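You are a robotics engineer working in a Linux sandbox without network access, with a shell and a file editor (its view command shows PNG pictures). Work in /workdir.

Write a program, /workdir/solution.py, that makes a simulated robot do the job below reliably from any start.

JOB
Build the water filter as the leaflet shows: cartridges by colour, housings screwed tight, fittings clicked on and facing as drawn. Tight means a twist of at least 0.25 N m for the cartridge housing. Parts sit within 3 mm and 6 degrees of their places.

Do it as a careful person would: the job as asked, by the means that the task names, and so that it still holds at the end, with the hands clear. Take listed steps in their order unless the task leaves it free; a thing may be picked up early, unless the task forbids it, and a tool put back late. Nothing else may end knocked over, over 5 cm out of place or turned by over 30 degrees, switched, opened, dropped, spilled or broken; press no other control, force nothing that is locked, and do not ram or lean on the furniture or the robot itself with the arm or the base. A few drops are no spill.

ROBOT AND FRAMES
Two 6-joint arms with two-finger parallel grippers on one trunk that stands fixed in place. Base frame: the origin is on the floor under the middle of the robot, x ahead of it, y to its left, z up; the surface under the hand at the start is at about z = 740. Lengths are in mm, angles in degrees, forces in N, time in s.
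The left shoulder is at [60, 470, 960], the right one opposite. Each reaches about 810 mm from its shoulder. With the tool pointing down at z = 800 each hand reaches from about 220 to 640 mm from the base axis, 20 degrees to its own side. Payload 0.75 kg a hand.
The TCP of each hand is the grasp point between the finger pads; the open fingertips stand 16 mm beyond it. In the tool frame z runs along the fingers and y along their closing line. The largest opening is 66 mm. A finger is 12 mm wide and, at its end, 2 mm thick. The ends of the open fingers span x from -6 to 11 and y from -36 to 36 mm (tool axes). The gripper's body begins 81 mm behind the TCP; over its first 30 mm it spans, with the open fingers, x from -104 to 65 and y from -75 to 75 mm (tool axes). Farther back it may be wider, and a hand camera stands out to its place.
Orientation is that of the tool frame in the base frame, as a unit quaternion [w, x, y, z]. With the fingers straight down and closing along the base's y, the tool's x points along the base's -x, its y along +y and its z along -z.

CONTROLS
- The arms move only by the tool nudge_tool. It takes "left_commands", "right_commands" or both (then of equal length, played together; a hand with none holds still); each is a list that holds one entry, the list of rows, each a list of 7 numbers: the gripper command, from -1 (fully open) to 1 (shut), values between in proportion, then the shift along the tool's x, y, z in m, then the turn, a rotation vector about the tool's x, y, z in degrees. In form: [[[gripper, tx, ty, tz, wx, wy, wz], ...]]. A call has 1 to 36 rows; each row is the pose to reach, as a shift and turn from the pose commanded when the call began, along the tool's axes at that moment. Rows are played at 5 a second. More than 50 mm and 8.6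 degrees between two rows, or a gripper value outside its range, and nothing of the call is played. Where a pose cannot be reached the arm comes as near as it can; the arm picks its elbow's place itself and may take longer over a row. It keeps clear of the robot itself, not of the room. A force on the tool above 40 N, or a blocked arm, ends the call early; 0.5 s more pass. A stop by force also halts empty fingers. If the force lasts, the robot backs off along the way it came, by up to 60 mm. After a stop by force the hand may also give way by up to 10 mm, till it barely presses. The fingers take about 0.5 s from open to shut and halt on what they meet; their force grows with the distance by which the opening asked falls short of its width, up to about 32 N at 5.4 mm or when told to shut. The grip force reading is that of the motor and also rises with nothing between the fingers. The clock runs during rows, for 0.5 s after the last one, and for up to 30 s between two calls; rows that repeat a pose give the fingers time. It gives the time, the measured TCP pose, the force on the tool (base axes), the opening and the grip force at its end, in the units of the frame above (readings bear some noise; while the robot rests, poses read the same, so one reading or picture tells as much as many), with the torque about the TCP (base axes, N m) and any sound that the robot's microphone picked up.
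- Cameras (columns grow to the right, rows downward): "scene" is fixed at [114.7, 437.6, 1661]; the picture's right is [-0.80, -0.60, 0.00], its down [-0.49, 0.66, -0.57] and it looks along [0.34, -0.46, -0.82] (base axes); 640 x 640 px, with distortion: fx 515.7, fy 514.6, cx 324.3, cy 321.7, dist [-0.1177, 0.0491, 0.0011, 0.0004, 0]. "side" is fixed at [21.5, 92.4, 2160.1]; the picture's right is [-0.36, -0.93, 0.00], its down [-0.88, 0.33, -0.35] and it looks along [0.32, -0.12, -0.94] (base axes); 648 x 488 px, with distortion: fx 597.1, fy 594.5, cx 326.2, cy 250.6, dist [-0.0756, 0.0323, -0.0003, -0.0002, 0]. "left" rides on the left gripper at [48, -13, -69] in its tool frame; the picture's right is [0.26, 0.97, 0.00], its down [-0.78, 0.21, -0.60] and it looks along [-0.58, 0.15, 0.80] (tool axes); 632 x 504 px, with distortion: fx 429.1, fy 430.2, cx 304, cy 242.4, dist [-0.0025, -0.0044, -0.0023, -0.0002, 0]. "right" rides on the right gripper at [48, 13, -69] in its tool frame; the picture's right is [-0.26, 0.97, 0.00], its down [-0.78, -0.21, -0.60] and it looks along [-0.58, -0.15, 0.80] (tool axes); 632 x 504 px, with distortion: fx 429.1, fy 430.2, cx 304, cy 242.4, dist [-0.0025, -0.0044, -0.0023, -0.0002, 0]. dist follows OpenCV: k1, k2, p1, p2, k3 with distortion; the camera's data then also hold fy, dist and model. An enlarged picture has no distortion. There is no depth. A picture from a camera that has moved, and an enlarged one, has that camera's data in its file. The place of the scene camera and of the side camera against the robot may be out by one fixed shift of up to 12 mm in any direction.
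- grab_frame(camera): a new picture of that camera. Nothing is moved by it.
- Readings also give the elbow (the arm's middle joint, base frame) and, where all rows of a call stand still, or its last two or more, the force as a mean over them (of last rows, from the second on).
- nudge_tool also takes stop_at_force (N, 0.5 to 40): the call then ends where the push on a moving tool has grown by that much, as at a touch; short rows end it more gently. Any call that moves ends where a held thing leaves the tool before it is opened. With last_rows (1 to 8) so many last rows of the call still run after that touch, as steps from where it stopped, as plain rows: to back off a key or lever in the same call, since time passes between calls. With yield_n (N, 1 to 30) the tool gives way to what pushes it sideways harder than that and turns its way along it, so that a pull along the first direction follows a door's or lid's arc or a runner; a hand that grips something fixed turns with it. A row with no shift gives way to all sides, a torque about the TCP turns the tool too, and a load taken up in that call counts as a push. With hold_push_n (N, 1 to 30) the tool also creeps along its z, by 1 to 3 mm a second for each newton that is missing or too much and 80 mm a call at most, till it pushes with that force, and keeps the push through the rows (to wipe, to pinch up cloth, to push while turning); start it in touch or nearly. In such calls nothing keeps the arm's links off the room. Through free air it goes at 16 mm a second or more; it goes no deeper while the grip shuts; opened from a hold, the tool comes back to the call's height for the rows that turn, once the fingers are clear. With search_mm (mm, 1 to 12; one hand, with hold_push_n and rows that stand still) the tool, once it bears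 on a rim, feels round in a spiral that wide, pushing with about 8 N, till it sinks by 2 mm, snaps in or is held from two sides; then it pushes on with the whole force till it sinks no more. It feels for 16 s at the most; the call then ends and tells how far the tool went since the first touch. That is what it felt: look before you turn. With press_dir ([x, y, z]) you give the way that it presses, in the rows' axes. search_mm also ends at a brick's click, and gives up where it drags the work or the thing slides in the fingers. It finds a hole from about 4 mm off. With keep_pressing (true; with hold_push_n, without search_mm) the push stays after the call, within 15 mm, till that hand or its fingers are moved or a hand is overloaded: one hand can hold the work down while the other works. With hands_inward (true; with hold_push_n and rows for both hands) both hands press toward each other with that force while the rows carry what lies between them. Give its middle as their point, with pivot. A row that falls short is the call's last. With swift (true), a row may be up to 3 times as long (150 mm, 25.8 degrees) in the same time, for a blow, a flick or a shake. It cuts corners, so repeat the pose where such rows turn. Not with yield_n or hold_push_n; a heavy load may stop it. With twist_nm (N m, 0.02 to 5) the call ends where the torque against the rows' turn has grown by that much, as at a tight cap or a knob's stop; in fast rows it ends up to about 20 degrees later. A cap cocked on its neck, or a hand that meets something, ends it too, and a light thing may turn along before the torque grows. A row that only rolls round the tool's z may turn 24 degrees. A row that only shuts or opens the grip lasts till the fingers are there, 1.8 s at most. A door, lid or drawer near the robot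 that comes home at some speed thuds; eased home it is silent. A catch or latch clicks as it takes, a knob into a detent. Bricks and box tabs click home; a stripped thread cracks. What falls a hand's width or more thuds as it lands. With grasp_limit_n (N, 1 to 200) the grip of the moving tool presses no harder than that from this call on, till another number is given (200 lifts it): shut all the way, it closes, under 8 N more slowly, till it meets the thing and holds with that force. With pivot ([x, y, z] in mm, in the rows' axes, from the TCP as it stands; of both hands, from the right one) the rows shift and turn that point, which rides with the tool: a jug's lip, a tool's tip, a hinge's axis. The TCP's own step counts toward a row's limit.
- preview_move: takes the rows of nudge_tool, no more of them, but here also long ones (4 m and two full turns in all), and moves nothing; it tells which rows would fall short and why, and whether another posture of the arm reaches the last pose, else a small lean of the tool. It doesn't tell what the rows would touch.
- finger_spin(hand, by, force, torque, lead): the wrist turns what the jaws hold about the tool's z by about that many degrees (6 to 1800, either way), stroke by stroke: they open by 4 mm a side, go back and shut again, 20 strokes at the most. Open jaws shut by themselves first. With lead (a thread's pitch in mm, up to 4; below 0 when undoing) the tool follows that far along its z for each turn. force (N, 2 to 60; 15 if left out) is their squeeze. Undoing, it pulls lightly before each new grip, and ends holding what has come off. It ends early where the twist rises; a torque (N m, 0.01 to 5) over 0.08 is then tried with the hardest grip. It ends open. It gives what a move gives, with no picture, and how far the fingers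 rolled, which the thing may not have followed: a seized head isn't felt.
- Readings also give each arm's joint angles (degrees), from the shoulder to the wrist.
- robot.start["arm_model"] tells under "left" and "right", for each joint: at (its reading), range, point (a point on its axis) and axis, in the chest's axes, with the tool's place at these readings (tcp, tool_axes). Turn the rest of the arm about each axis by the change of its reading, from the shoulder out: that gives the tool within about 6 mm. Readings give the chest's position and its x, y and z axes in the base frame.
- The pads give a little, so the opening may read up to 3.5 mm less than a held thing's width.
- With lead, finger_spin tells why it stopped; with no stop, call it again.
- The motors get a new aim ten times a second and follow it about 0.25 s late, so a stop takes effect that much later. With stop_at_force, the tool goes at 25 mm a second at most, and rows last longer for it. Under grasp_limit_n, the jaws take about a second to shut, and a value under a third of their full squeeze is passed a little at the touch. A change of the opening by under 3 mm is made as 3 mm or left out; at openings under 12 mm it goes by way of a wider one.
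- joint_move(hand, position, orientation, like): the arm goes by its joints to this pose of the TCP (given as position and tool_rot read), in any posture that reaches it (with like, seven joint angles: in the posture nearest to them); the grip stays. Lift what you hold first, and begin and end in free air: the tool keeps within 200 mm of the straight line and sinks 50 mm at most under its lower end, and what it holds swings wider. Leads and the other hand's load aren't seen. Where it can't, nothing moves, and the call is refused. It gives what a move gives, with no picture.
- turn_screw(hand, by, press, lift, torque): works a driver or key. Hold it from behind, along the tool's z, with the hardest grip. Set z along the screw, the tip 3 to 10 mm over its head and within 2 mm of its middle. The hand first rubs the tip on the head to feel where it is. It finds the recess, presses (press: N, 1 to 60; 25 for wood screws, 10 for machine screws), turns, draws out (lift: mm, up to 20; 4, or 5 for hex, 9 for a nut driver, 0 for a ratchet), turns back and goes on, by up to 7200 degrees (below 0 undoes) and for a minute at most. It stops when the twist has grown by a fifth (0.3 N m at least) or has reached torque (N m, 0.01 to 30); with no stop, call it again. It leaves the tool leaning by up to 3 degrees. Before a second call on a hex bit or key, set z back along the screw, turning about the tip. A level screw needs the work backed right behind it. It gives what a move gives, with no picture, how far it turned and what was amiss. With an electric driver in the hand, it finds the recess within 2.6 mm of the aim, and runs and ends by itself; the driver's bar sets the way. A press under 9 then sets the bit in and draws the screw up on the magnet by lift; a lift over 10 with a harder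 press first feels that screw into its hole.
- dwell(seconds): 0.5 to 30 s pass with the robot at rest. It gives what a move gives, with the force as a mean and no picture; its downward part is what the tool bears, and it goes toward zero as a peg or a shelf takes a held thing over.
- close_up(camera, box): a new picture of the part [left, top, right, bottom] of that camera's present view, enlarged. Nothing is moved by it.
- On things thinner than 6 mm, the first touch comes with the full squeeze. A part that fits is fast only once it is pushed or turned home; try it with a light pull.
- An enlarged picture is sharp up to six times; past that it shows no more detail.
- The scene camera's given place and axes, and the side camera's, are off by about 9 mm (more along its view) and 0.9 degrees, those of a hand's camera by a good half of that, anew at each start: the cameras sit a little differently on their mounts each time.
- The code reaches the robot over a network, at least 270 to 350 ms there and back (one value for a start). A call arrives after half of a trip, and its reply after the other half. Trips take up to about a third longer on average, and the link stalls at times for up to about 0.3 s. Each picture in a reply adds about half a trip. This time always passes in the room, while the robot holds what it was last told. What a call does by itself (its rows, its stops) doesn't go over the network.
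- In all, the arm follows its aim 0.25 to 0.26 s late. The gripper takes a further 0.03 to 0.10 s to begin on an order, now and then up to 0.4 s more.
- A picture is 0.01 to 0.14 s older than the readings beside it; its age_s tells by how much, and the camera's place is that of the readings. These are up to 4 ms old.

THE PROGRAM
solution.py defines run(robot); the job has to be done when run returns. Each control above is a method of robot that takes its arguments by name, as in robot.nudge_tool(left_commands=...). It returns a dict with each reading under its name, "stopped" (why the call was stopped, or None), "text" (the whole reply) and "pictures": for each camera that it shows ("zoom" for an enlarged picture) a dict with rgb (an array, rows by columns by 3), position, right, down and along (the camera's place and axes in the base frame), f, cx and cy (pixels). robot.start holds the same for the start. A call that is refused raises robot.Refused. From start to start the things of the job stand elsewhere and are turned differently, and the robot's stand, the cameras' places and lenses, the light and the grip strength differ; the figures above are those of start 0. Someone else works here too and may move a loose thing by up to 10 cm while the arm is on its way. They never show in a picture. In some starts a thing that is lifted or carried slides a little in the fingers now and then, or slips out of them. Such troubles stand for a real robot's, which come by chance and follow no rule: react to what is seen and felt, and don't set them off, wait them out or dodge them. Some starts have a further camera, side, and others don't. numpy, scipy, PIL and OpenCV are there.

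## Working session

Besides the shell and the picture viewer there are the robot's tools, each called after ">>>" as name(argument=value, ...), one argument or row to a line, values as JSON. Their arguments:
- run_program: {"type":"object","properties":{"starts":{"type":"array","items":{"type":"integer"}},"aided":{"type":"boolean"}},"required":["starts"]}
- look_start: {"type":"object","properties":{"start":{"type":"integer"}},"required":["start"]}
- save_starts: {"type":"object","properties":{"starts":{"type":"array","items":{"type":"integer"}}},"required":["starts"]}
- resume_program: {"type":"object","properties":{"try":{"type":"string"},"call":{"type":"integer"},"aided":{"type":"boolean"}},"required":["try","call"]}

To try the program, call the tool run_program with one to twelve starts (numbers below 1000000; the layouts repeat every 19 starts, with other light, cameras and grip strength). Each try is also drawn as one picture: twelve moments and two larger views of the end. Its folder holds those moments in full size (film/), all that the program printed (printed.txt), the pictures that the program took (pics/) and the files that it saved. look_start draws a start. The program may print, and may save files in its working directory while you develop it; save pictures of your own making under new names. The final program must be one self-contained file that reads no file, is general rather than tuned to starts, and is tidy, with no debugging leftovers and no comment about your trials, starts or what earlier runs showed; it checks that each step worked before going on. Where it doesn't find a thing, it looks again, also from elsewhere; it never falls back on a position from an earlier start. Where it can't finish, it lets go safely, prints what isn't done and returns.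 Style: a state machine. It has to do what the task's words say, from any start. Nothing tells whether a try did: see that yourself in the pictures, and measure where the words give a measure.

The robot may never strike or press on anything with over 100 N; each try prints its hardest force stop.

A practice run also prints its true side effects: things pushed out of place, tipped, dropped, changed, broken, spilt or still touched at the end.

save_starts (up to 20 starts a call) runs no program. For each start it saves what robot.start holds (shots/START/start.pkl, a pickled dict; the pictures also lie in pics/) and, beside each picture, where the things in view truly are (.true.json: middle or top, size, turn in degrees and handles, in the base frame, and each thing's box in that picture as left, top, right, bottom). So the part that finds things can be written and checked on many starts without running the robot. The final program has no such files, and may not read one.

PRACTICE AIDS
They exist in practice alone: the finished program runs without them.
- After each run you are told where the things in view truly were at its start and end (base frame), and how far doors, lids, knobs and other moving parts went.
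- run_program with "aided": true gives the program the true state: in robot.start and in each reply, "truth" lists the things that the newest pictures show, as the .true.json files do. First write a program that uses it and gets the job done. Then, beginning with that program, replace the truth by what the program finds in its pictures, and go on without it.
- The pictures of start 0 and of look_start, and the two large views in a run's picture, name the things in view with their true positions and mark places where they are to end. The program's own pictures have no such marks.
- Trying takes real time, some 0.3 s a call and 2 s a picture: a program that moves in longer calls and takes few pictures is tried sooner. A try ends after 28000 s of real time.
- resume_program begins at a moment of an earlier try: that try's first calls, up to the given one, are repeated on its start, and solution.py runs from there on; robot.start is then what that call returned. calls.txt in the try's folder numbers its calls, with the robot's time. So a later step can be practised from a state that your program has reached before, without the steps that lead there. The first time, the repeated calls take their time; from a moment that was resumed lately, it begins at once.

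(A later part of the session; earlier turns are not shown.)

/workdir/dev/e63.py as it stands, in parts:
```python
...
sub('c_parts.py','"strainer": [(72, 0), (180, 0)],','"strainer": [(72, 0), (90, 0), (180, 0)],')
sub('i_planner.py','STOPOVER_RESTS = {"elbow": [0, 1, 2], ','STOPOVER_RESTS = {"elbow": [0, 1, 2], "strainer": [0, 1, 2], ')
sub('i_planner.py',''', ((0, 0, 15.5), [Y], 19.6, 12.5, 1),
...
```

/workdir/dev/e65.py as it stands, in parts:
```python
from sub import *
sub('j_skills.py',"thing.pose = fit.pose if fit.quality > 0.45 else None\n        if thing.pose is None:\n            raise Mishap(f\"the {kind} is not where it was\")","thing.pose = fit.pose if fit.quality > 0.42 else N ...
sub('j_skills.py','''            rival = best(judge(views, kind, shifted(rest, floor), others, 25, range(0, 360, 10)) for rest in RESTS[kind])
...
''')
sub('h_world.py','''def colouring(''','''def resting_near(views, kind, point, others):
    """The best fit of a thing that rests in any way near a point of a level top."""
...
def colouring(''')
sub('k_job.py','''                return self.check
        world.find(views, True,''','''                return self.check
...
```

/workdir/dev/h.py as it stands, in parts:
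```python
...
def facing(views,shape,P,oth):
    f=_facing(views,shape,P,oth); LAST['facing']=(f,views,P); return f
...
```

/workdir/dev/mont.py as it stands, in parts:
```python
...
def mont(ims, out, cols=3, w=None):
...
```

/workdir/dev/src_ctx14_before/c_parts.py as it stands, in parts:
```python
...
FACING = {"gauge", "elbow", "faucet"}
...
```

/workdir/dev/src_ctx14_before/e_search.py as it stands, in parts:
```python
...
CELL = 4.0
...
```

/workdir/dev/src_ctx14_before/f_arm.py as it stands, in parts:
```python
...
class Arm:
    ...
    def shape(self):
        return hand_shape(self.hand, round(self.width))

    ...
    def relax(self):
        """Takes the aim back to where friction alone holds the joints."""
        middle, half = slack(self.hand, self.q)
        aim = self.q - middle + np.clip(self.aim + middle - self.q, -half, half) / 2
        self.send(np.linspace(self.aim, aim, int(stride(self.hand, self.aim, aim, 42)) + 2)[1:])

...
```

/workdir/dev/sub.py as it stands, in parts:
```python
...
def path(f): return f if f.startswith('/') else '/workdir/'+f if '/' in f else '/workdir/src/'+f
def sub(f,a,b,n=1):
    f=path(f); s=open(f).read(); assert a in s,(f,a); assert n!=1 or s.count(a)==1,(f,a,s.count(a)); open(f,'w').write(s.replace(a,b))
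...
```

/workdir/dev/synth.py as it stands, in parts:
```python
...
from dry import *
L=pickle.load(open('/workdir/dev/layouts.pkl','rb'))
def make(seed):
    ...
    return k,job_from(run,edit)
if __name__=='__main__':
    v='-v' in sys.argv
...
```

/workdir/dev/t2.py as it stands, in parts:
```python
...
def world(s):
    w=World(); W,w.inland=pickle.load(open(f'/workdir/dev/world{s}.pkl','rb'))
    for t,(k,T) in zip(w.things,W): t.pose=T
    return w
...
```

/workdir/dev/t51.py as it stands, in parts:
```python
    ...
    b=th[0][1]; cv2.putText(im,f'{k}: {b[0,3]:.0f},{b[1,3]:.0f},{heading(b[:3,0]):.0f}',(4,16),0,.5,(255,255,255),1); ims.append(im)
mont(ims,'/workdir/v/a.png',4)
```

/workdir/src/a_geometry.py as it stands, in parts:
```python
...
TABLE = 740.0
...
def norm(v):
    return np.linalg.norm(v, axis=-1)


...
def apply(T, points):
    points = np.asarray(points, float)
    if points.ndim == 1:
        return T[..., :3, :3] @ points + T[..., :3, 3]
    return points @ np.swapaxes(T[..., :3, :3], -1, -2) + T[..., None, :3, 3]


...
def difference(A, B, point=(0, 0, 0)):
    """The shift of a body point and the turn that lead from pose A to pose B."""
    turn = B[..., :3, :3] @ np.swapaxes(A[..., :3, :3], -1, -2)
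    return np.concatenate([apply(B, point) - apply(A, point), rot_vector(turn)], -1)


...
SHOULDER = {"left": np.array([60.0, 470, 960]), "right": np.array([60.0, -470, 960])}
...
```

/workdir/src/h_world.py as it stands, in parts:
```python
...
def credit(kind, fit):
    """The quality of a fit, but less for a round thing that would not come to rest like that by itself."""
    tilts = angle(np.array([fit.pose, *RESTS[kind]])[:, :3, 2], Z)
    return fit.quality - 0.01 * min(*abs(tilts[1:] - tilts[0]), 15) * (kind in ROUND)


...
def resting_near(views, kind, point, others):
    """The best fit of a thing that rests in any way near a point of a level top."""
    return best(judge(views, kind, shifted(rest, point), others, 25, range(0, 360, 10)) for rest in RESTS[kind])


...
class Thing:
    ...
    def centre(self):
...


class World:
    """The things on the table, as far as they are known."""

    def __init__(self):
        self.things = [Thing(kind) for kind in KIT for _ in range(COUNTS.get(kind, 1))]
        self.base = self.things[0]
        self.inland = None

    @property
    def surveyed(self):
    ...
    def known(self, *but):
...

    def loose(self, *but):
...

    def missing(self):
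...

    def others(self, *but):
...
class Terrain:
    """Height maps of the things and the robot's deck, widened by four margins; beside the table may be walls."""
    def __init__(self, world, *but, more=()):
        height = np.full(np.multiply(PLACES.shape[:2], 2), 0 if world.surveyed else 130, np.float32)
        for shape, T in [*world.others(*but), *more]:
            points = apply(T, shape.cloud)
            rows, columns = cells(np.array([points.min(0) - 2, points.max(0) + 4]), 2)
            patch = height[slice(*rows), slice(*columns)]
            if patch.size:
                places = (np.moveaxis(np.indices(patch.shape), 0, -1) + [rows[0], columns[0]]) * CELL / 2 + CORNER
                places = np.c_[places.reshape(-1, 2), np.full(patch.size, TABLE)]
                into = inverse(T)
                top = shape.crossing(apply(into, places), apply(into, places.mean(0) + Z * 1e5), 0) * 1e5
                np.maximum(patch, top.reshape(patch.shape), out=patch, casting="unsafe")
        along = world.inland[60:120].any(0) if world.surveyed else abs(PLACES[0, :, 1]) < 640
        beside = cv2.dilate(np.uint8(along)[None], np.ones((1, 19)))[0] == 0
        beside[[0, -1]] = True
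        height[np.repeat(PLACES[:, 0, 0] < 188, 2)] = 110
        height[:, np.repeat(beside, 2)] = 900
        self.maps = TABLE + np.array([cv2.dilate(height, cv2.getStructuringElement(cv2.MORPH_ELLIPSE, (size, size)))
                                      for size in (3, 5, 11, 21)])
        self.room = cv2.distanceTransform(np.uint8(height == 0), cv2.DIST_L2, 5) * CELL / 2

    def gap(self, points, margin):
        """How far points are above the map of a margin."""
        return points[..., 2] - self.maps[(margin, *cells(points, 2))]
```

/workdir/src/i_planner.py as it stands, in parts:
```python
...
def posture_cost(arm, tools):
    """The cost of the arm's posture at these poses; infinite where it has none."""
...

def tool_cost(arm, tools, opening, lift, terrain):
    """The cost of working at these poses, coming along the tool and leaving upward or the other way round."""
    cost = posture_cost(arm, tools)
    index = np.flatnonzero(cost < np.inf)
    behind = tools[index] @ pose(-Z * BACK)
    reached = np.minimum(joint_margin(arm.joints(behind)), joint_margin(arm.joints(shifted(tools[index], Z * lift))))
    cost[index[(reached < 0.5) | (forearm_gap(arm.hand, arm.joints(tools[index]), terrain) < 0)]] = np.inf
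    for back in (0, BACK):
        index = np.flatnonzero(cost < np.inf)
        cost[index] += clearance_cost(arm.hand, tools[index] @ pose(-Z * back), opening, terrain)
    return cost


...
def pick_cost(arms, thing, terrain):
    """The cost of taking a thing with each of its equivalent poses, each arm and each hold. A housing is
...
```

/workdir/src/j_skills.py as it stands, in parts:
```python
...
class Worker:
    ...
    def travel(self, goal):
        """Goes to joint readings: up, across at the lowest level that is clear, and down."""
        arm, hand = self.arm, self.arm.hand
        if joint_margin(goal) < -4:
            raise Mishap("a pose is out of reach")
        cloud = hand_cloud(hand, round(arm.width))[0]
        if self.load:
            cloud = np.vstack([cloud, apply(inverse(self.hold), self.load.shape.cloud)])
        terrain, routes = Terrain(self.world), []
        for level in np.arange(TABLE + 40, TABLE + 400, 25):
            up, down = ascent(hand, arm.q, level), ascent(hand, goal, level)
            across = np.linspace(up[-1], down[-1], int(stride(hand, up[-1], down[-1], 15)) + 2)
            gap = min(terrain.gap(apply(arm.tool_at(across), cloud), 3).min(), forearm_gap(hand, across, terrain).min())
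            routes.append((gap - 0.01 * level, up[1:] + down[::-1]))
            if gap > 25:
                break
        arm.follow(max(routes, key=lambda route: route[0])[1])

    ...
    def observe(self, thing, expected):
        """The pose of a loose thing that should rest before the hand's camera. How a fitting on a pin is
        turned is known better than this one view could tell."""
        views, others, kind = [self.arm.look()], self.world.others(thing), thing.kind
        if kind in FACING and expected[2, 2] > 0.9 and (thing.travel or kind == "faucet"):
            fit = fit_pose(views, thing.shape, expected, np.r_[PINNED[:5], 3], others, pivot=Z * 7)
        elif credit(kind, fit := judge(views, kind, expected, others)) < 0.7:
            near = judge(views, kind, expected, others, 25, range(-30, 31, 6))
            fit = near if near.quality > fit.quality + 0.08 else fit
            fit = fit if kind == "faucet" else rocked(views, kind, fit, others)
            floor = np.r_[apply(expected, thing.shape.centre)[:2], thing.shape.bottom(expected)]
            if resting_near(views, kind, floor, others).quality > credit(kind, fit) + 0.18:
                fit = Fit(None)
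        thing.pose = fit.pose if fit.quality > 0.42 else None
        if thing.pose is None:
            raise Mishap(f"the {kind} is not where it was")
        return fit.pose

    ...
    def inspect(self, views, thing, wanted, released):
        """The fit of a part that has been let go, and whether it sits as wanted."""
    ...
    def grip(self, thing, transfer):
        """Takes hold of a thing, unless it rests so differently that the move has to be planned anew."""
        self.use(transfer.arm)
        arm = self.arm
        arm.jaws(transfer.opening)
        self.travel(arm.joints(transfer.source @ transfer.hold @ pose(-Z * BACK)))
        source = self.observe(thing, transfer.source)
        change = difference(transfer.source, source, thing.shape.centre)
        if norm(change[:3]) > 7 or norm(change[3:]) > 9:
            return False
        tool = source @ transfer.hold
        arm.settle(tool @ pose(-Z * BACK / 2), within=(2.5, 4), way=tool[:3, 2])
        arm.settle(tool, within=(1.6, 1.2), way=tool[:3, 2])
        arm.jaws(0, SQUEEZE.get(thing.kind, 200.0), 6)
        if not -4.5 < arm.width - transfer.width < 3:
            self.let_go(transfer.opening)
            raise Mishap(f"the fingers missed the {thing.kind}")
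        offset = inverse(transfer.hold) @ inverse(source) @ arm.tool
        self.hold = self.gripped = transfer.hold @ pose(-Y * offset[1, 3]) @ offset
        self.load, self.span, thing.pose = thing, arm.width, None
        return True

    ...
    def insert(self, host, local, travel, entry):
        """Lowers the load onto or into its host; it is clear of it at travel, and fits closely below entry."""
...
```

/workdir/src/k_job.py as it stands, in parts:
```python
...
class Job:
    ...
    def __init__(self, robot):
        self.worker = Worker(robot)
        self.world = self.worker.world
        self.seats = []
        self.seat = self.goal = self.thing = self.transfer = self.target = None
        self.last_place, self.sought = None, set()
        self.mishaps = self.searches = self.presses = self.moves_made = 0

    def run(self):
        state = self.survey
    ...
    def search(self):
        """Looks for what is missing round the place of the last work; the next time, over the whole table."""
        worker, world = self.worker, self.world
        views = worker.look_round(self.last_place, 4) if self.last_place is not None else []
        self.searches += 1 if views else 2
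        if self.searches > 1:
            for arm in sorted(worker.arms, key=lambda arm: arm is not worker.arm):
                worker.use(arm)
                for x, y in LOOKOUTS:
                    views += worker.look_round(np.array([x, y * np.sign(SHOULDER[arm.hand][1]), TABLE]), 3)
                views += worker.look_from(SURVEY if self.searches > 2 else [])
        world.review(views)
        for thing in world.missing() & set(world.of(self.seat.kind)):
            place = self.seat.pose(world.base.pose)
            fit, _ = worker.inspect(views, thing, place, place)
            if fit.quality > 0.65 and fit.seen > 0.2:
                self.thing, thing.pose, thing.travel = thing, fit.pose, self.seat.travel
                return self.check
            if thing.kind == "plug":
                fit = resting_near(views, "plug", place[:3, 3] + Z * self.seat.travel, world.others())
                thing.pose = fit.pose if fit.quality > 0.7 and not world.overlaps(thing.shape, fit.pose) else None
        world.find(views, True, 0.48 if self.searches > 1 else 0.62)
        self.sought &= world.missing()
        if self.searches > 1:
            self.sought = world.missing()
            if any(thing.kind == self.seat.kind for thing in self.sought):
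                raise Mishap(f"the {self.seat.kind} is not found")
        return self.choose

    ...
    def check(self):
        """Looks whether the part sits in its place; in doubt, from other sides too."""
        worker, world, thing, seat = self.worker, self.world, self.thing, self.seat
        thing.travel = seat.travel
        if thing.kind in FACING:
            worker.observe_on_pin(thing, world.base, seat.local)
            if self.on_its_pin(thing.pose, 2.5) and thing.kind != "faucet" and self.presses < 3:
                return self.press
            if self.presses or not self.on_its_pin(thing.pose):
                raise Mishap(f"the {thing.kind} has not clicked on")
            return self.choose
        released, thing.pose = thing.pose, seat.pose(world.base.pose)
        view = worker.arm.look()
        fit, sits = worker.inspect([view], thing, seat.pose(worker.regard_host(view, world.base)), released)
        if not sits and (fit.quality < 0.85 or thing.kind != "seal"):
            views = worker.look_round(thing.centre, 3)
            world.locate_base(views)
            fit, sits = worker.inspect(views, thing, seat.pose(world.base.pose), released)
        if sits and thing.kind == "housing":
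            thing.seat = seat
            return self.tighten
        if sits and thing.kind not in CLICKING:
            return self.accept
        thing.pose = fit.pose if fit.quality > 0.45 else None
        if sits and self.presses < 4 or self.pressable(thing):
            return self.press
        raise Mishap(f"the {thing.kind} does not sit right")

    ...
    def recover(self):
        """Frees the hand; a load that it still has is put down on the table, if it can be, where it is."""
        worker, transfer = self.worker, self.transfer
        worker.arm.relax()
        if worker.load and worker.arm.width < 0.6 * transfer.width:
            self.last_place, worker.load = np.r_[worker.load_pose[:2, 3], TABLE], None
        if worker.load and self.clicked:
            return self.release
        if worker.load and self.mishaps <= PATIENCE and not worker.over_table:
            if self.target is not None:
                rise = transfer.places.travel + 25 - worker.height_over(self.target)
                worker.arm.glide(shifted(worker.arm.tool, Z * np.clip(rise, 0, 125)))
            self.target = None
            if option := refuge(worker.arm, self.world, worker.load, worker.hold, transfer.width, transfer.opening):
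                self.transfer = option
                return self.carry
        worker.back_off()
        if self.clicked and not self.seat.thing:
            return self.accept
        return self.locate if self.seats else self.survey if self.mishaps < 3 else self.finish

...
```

```bash
cd /workdir; cat > /tmp/e3.py <<'EOF'
import sys; sys.path.insert(0,'/workdir/dev')
from sub import *
sub('j_skills.py','''        turned is known better than this one view could tell."""''','''        turned is known better than this one view could tell, and only a good fit is believed far off."""''')
sub('j_skills.py','''            if resting_near(views, kind, floor, others).quality > credit(kind, fit) + 0.18:
''','''            strayed = fit.quality < 0.75 and norm(difference(expected, fit.pose, thing.shape.centre)[:3]) > 11
            if strayed or resting_near(views, kind, floor, others).quality > credit(kind, fit) + 0.18:
''')
sub('j_skills.py','''        tool = source @ transfer.hold
''','''        tool, thing.pose = source @ transfer.hold, None
''')
sub('j_skills.py','''        self.load, self.span, thing.pose = thing, arm.width, None
''','''        self.load, self.span = thing, arm.width
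''')
sub('j_skills.py','''        """Goes to joint readings: up, across at the lowest level that is clear, and down."""''','''        """Goes to joint readings: up, across at the lowest level that is clear, and down. While a thing is
        lost, it may stand anywhere."""''')
sub('j_skills.py','''        for level in np.arange(TABLE + 40, TABLE + 400, 25):''','''        for level in TABLE + np.arange(165 if self.world.missing() and not self.load else 40, 400, 25):''')
sub('k_job.py','''            fit, _ = worker.inspect(views, thing, place, place)
            if fit.quality > 0.65 and fit.seen > 0.2:
''','''            if thing.kind in FACING:
                fit = facing(views, thing.shape, place, world.others())
            else:
                fit, _ = worker.inspect(views, thing, place, place)
            if fit.quality > 0.65 and fit.seen > (1 if thing.kind in FACING else 0.2):
''')
sub('h_world.py','''    """The things on the table, as far as they are known."""''','''    """The things on the table, as far as they are known, and the tool poses at which the present step has snagged."""''')
sub('h_world.py','''        self.inland = None
''','''        self.inland, self.snags = None, []
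''')
sub('h_world.py','''cv2.DIST_L2, 5) * CELL / 2

''','''cv2.DIST_L2, 5) * CELL / 2
        self.snags = world.snags

''')
sub('i_planner.py','''def tool_cost(arm, tools, opening, lift, terrain):
    """The cost of working at these poses, coming along the tool and leaving upward or the other way round."""
    cost = posture_cost(arm, tools)
''','''def snag_cost(tools, snags):
    """The cost of poses that are like those at which things have gone wrong more than once."""
    alike = sum(np.exp(-(((tools - T)[:, :3] / [0.6, 0.6, 0.6, 70]) ** 2).sum((1, 2))) for T in snags)
    return 3 * np.maximum(alike - 1, 0)


def tool_cost(arm, tools, opening, lift, terrain):
    """The cost of working at these poses, coming along the tool and leaving upward or the other way round."""
    cost = posture_cost(arm, tools) + snag_cost(tools, terrain.snags)
''')
sub('k_job.py','''        self.mishaps = self.searches = self.presses = self.moves_made = 0
        if self.seat.kind in FACING:''','''        self.mishaps = self.searches = self.presses = self.moves_made = 0
        self.world.snags.clear()
        if self.seat.kind in FACING:''')
sub('k_job.py','''        worker, transfer = self.worker, self.transfer
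        worker.arm.relax()
''','''        worker, transfer = self.worker, self.transfer
        self.world.snags.append(worker.arm.tool)
        worker.arm.relax()
''')
EOF
python3 /tmp/e3.py; dev/build.sh dev/h.py; ls runs/056_start108/c05*; cat /tmp/synth0.txt | tail -n +22 | cut -c1-200
cat > dev/t52.py <<'EOF'
"""t52.py SEED.. : runs a synthetic layout to its dead end, saves the state and draws it"""
from synth import *
col=dict(base=(255,255,255),leaflet=(200,200,160),rack=(160,110,60),seal=(255,0,0),housing=(60,120,255),plug=(0,255,0),cap=(0,255,255),gauge=(255,200,0),strainer=(255,255,0),resin=(255,128,0),carbon=(130,130,130),sediment=(240,220,170),elbow=(255,0,255),faucet=(180,255,200),stand=(120,60,160),collar=(255,170,170))
def plot(W,title=''):
    S=0.5; im=np.zeros((380,760,3),np.uint8); px=lambda P:np.stack([(720-P[...,1])*S,(940-P[...,0])*S],-1).astype(np.int32)
    for s in SHOULDER.values(): cv2.circle(im,tuple(px(s).tolist()),int(720*S),(70,70,70),1)
    for t in W.known():
        P=px(apply(t.pose,t.shape.cloud))
        if t.kind in FACING:
            for p in P: cv2.circle(im,tuple(p.tolist()),0,col[t.kind],-1)
        else: cv2.polylines(im,[cv2.convexHull(P)],True,col[t.kind],1)
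    cv2.putText(im,title,(4,16),0,.5,(255,255,255),1); return im
if __name__=='__main__':
    ims=[]
    for seed in map(int,sys.argv[1:]):
        k,job=make(seed); W=job.world; ims.append(plot(W,str(seed))); arms=job.worker.arms
        for t in W.loose():
            if t.kind!='seal':
                c=pick_cost(arms,t,Terrain(W,t)).min(); c0=pick_cost(arms,t,Terrain(W,*W.loose())).min()
                if c>4: print(seed,t.kind,t.centre.round(),'r',min(norm(t.centre[:2]-s[:2]) for s in SHOULDER.values()).round(),f'pick {c:.1f} alone {c0:.1f}')
    mont(ims,'/workdir/v/a.png',2)
EOF
cd dev; python3 t52.py 4 6 15
```

```text
2861 solution.py
runs/056_start108/c0546.pkl
runs/056_start108/c0550.pkl
runs/056_start108/c0568.pkl
runs/056_start108/c0585.pkl
21 5 ok 29 seal>7 seal>7 seal>8 plug>3 plug>4 stroke10 hous>7 gaug>9 coll>11 coll7 cap>8 fauc>10 (152s)
4 housing [ 713. -213.  767.] r 702.0 pick inf alone 2.9
4 collar [639. -66. 744.] r 706.0 pick inf alone inf
6 gauge [624.  21. 751.] r 721.0 pick inf alone inf
6 collar [621. -90. 743.] r 677.0 pick inf alone 1.3
```

View /workdir/v/a.png

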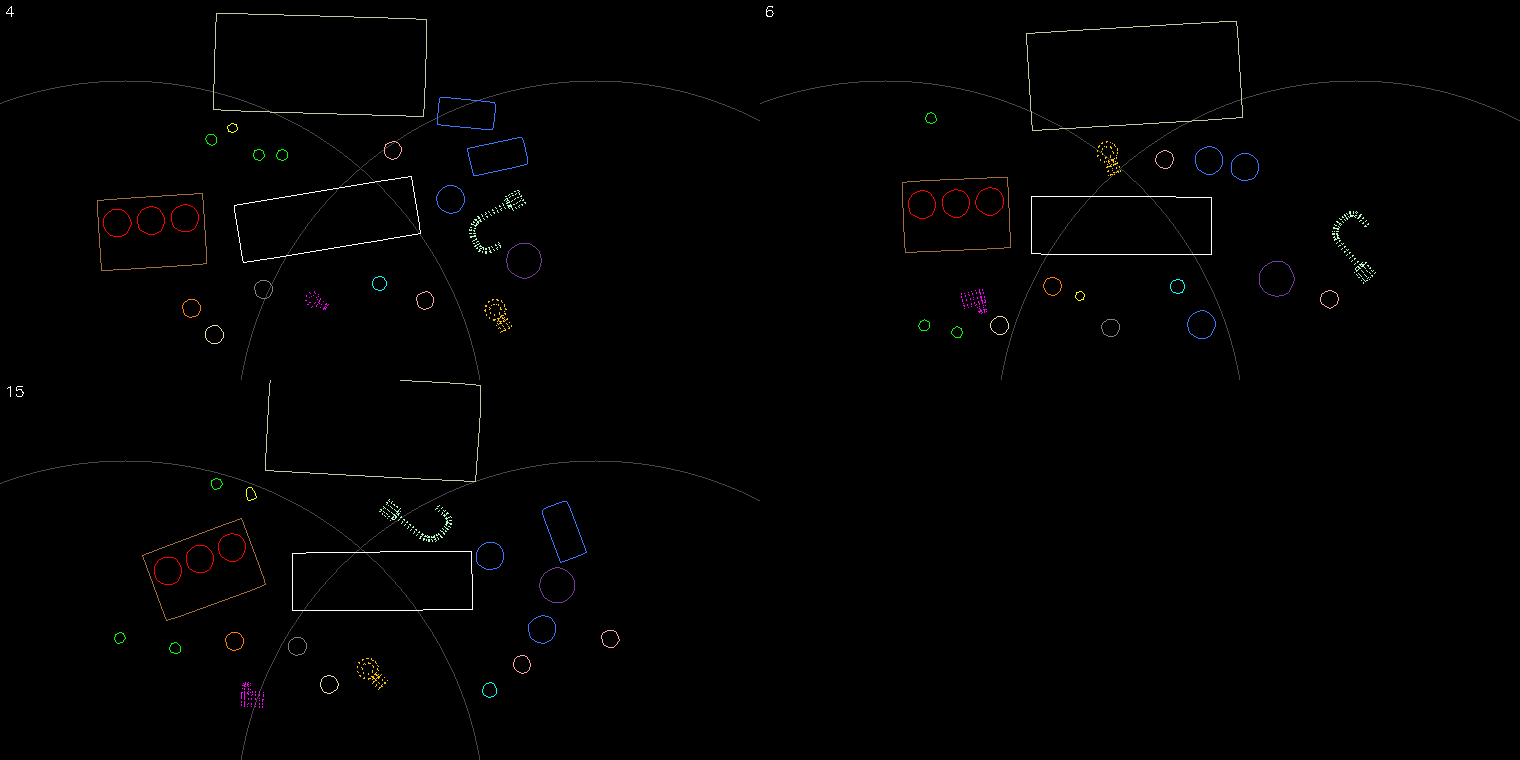

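```bash
cd /workdir; ps aux | grep -c "synth.py"; cat /tmp/synth0.txt | tail -70; cat dev/cfg.json; wc -l src/*.py
```

```text
2
0 16 ok 25 seal>6 resi>3 plug>7 stroke10 elbo>8 gaug>9 coll5 fauc>9 (95s)
1 8 ok 22 stroke10 elbo>6 gaug>7 cap>5 (54s)
2 15 ok 27 seal7 seal>9 seal>9 cap>6 plug>3 plug>3 stroke10 elbo>13 elbo5 gaug>10 fauc>9 (302s)
3 15 ok 27 seal6 seal>7 seal>7 elbo>19 plug>6 stroke10 hous6 stra>9 elbo>11 elbo5 gaug>7 fauc>9 (213s)
4 13 DEAD there is no way to move the collar stroke10 stroke10 hous>9 gaug>7[] (56s)
5 12 ok 27 seal>7 seal>7 plug>3 stroke10 hous>7 elbo>15 elbo>8 gaug>10 gaug>6 (155s)
6 8 DEAD there is no way to move the gauge stroke10 elbo>6[] (25s)
7 17 ok 27 seal>7 cap>7 resi>3 plug>3 stroke10 stroke10 elbo>11 elbo>6 gaug>9 fauc>10 (80s)
8 13 ok 23 stroke10 stroke10 hous>6 elbo>12 elbo>6 gaug>8 (60s)
9 8 ok 22 stroke10 elbo>11 elbo>6 gaug>7 (62s)
10 14 ok 25 cap>8 hous>7 stroke10 hous>9 elbo>8 gaug>9 gaug>5 (109s)
11 2 ok 24 seal5 stroke10 stroke10 hous>6 stroke10 elbo>9 gaug>9 gaug>5 fauc>10 (90s)
12 11 ok 22 stroke10 hous5 hous>7 elbo>10 gaug>7 (75s)
13 17 ok 27 seal>6 plug>10 elbo>19 resi>4 plug>3 stroke10 stroke10 elbo>6 gaug>7 fauc>10 (99s)
14 2 ok 23 seal5 cap>10 stroke10 stroke10 hous>8 stroke10 elbo>8 gaug>5 (121s)
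15 17 DEAD there is no way to move the faucet seal>6 resi>3 plug>5 stroke10 stroke10 hous>6 elbo>6 gaug>7[] (132s)
16 10 ok 25 seal>7 resi>3 plug>3 stroke10 elbo>11 elbo>6 gaug>5 fauc5 (110s)
17 14 ok 23 elbo>14 stroke10 hous>7 elbo>6 gaug>9 (86s)
18 16 ok 25 seal>6 plug>5 stroke10 elbo>16 elbo>6 gaug>9 gaug>5 (106s)
19 11 ok 22 stroke10 hous6 hous>6 elbo>8 gaug>6 (85s)
20 16 ok 25 seal>6 resi>3 plug>3 stroke10 hous5 hous5 elbo>6 gaug>7 fauc>10 (99s)
21 5 ok 29 seal>7 seal>7 seal>8 plug>3 plug>4 stroke10 hous>7 gaug>9 coll>11 coll7 cap>8 fauc>10 (152s)
22 14 ok 24 stroke10 hous>6 elbo>10 elbo>6 gaug>7 cap>4 fauc5 (83s)
{"mishaps":12}
   187 src/a_geometry.py
   244 src/b_shapes.py
   161 src/c_parts.py
   183 src/d_vision.py
   179 src/e_search.py
   227 src/f_arm.py
   105 src/g_calibration.py
   244 src/h_world.py
   224 src/i_planner.py
   470 src/j_skills.py
   399 src/k_job.py
  2623 total
```

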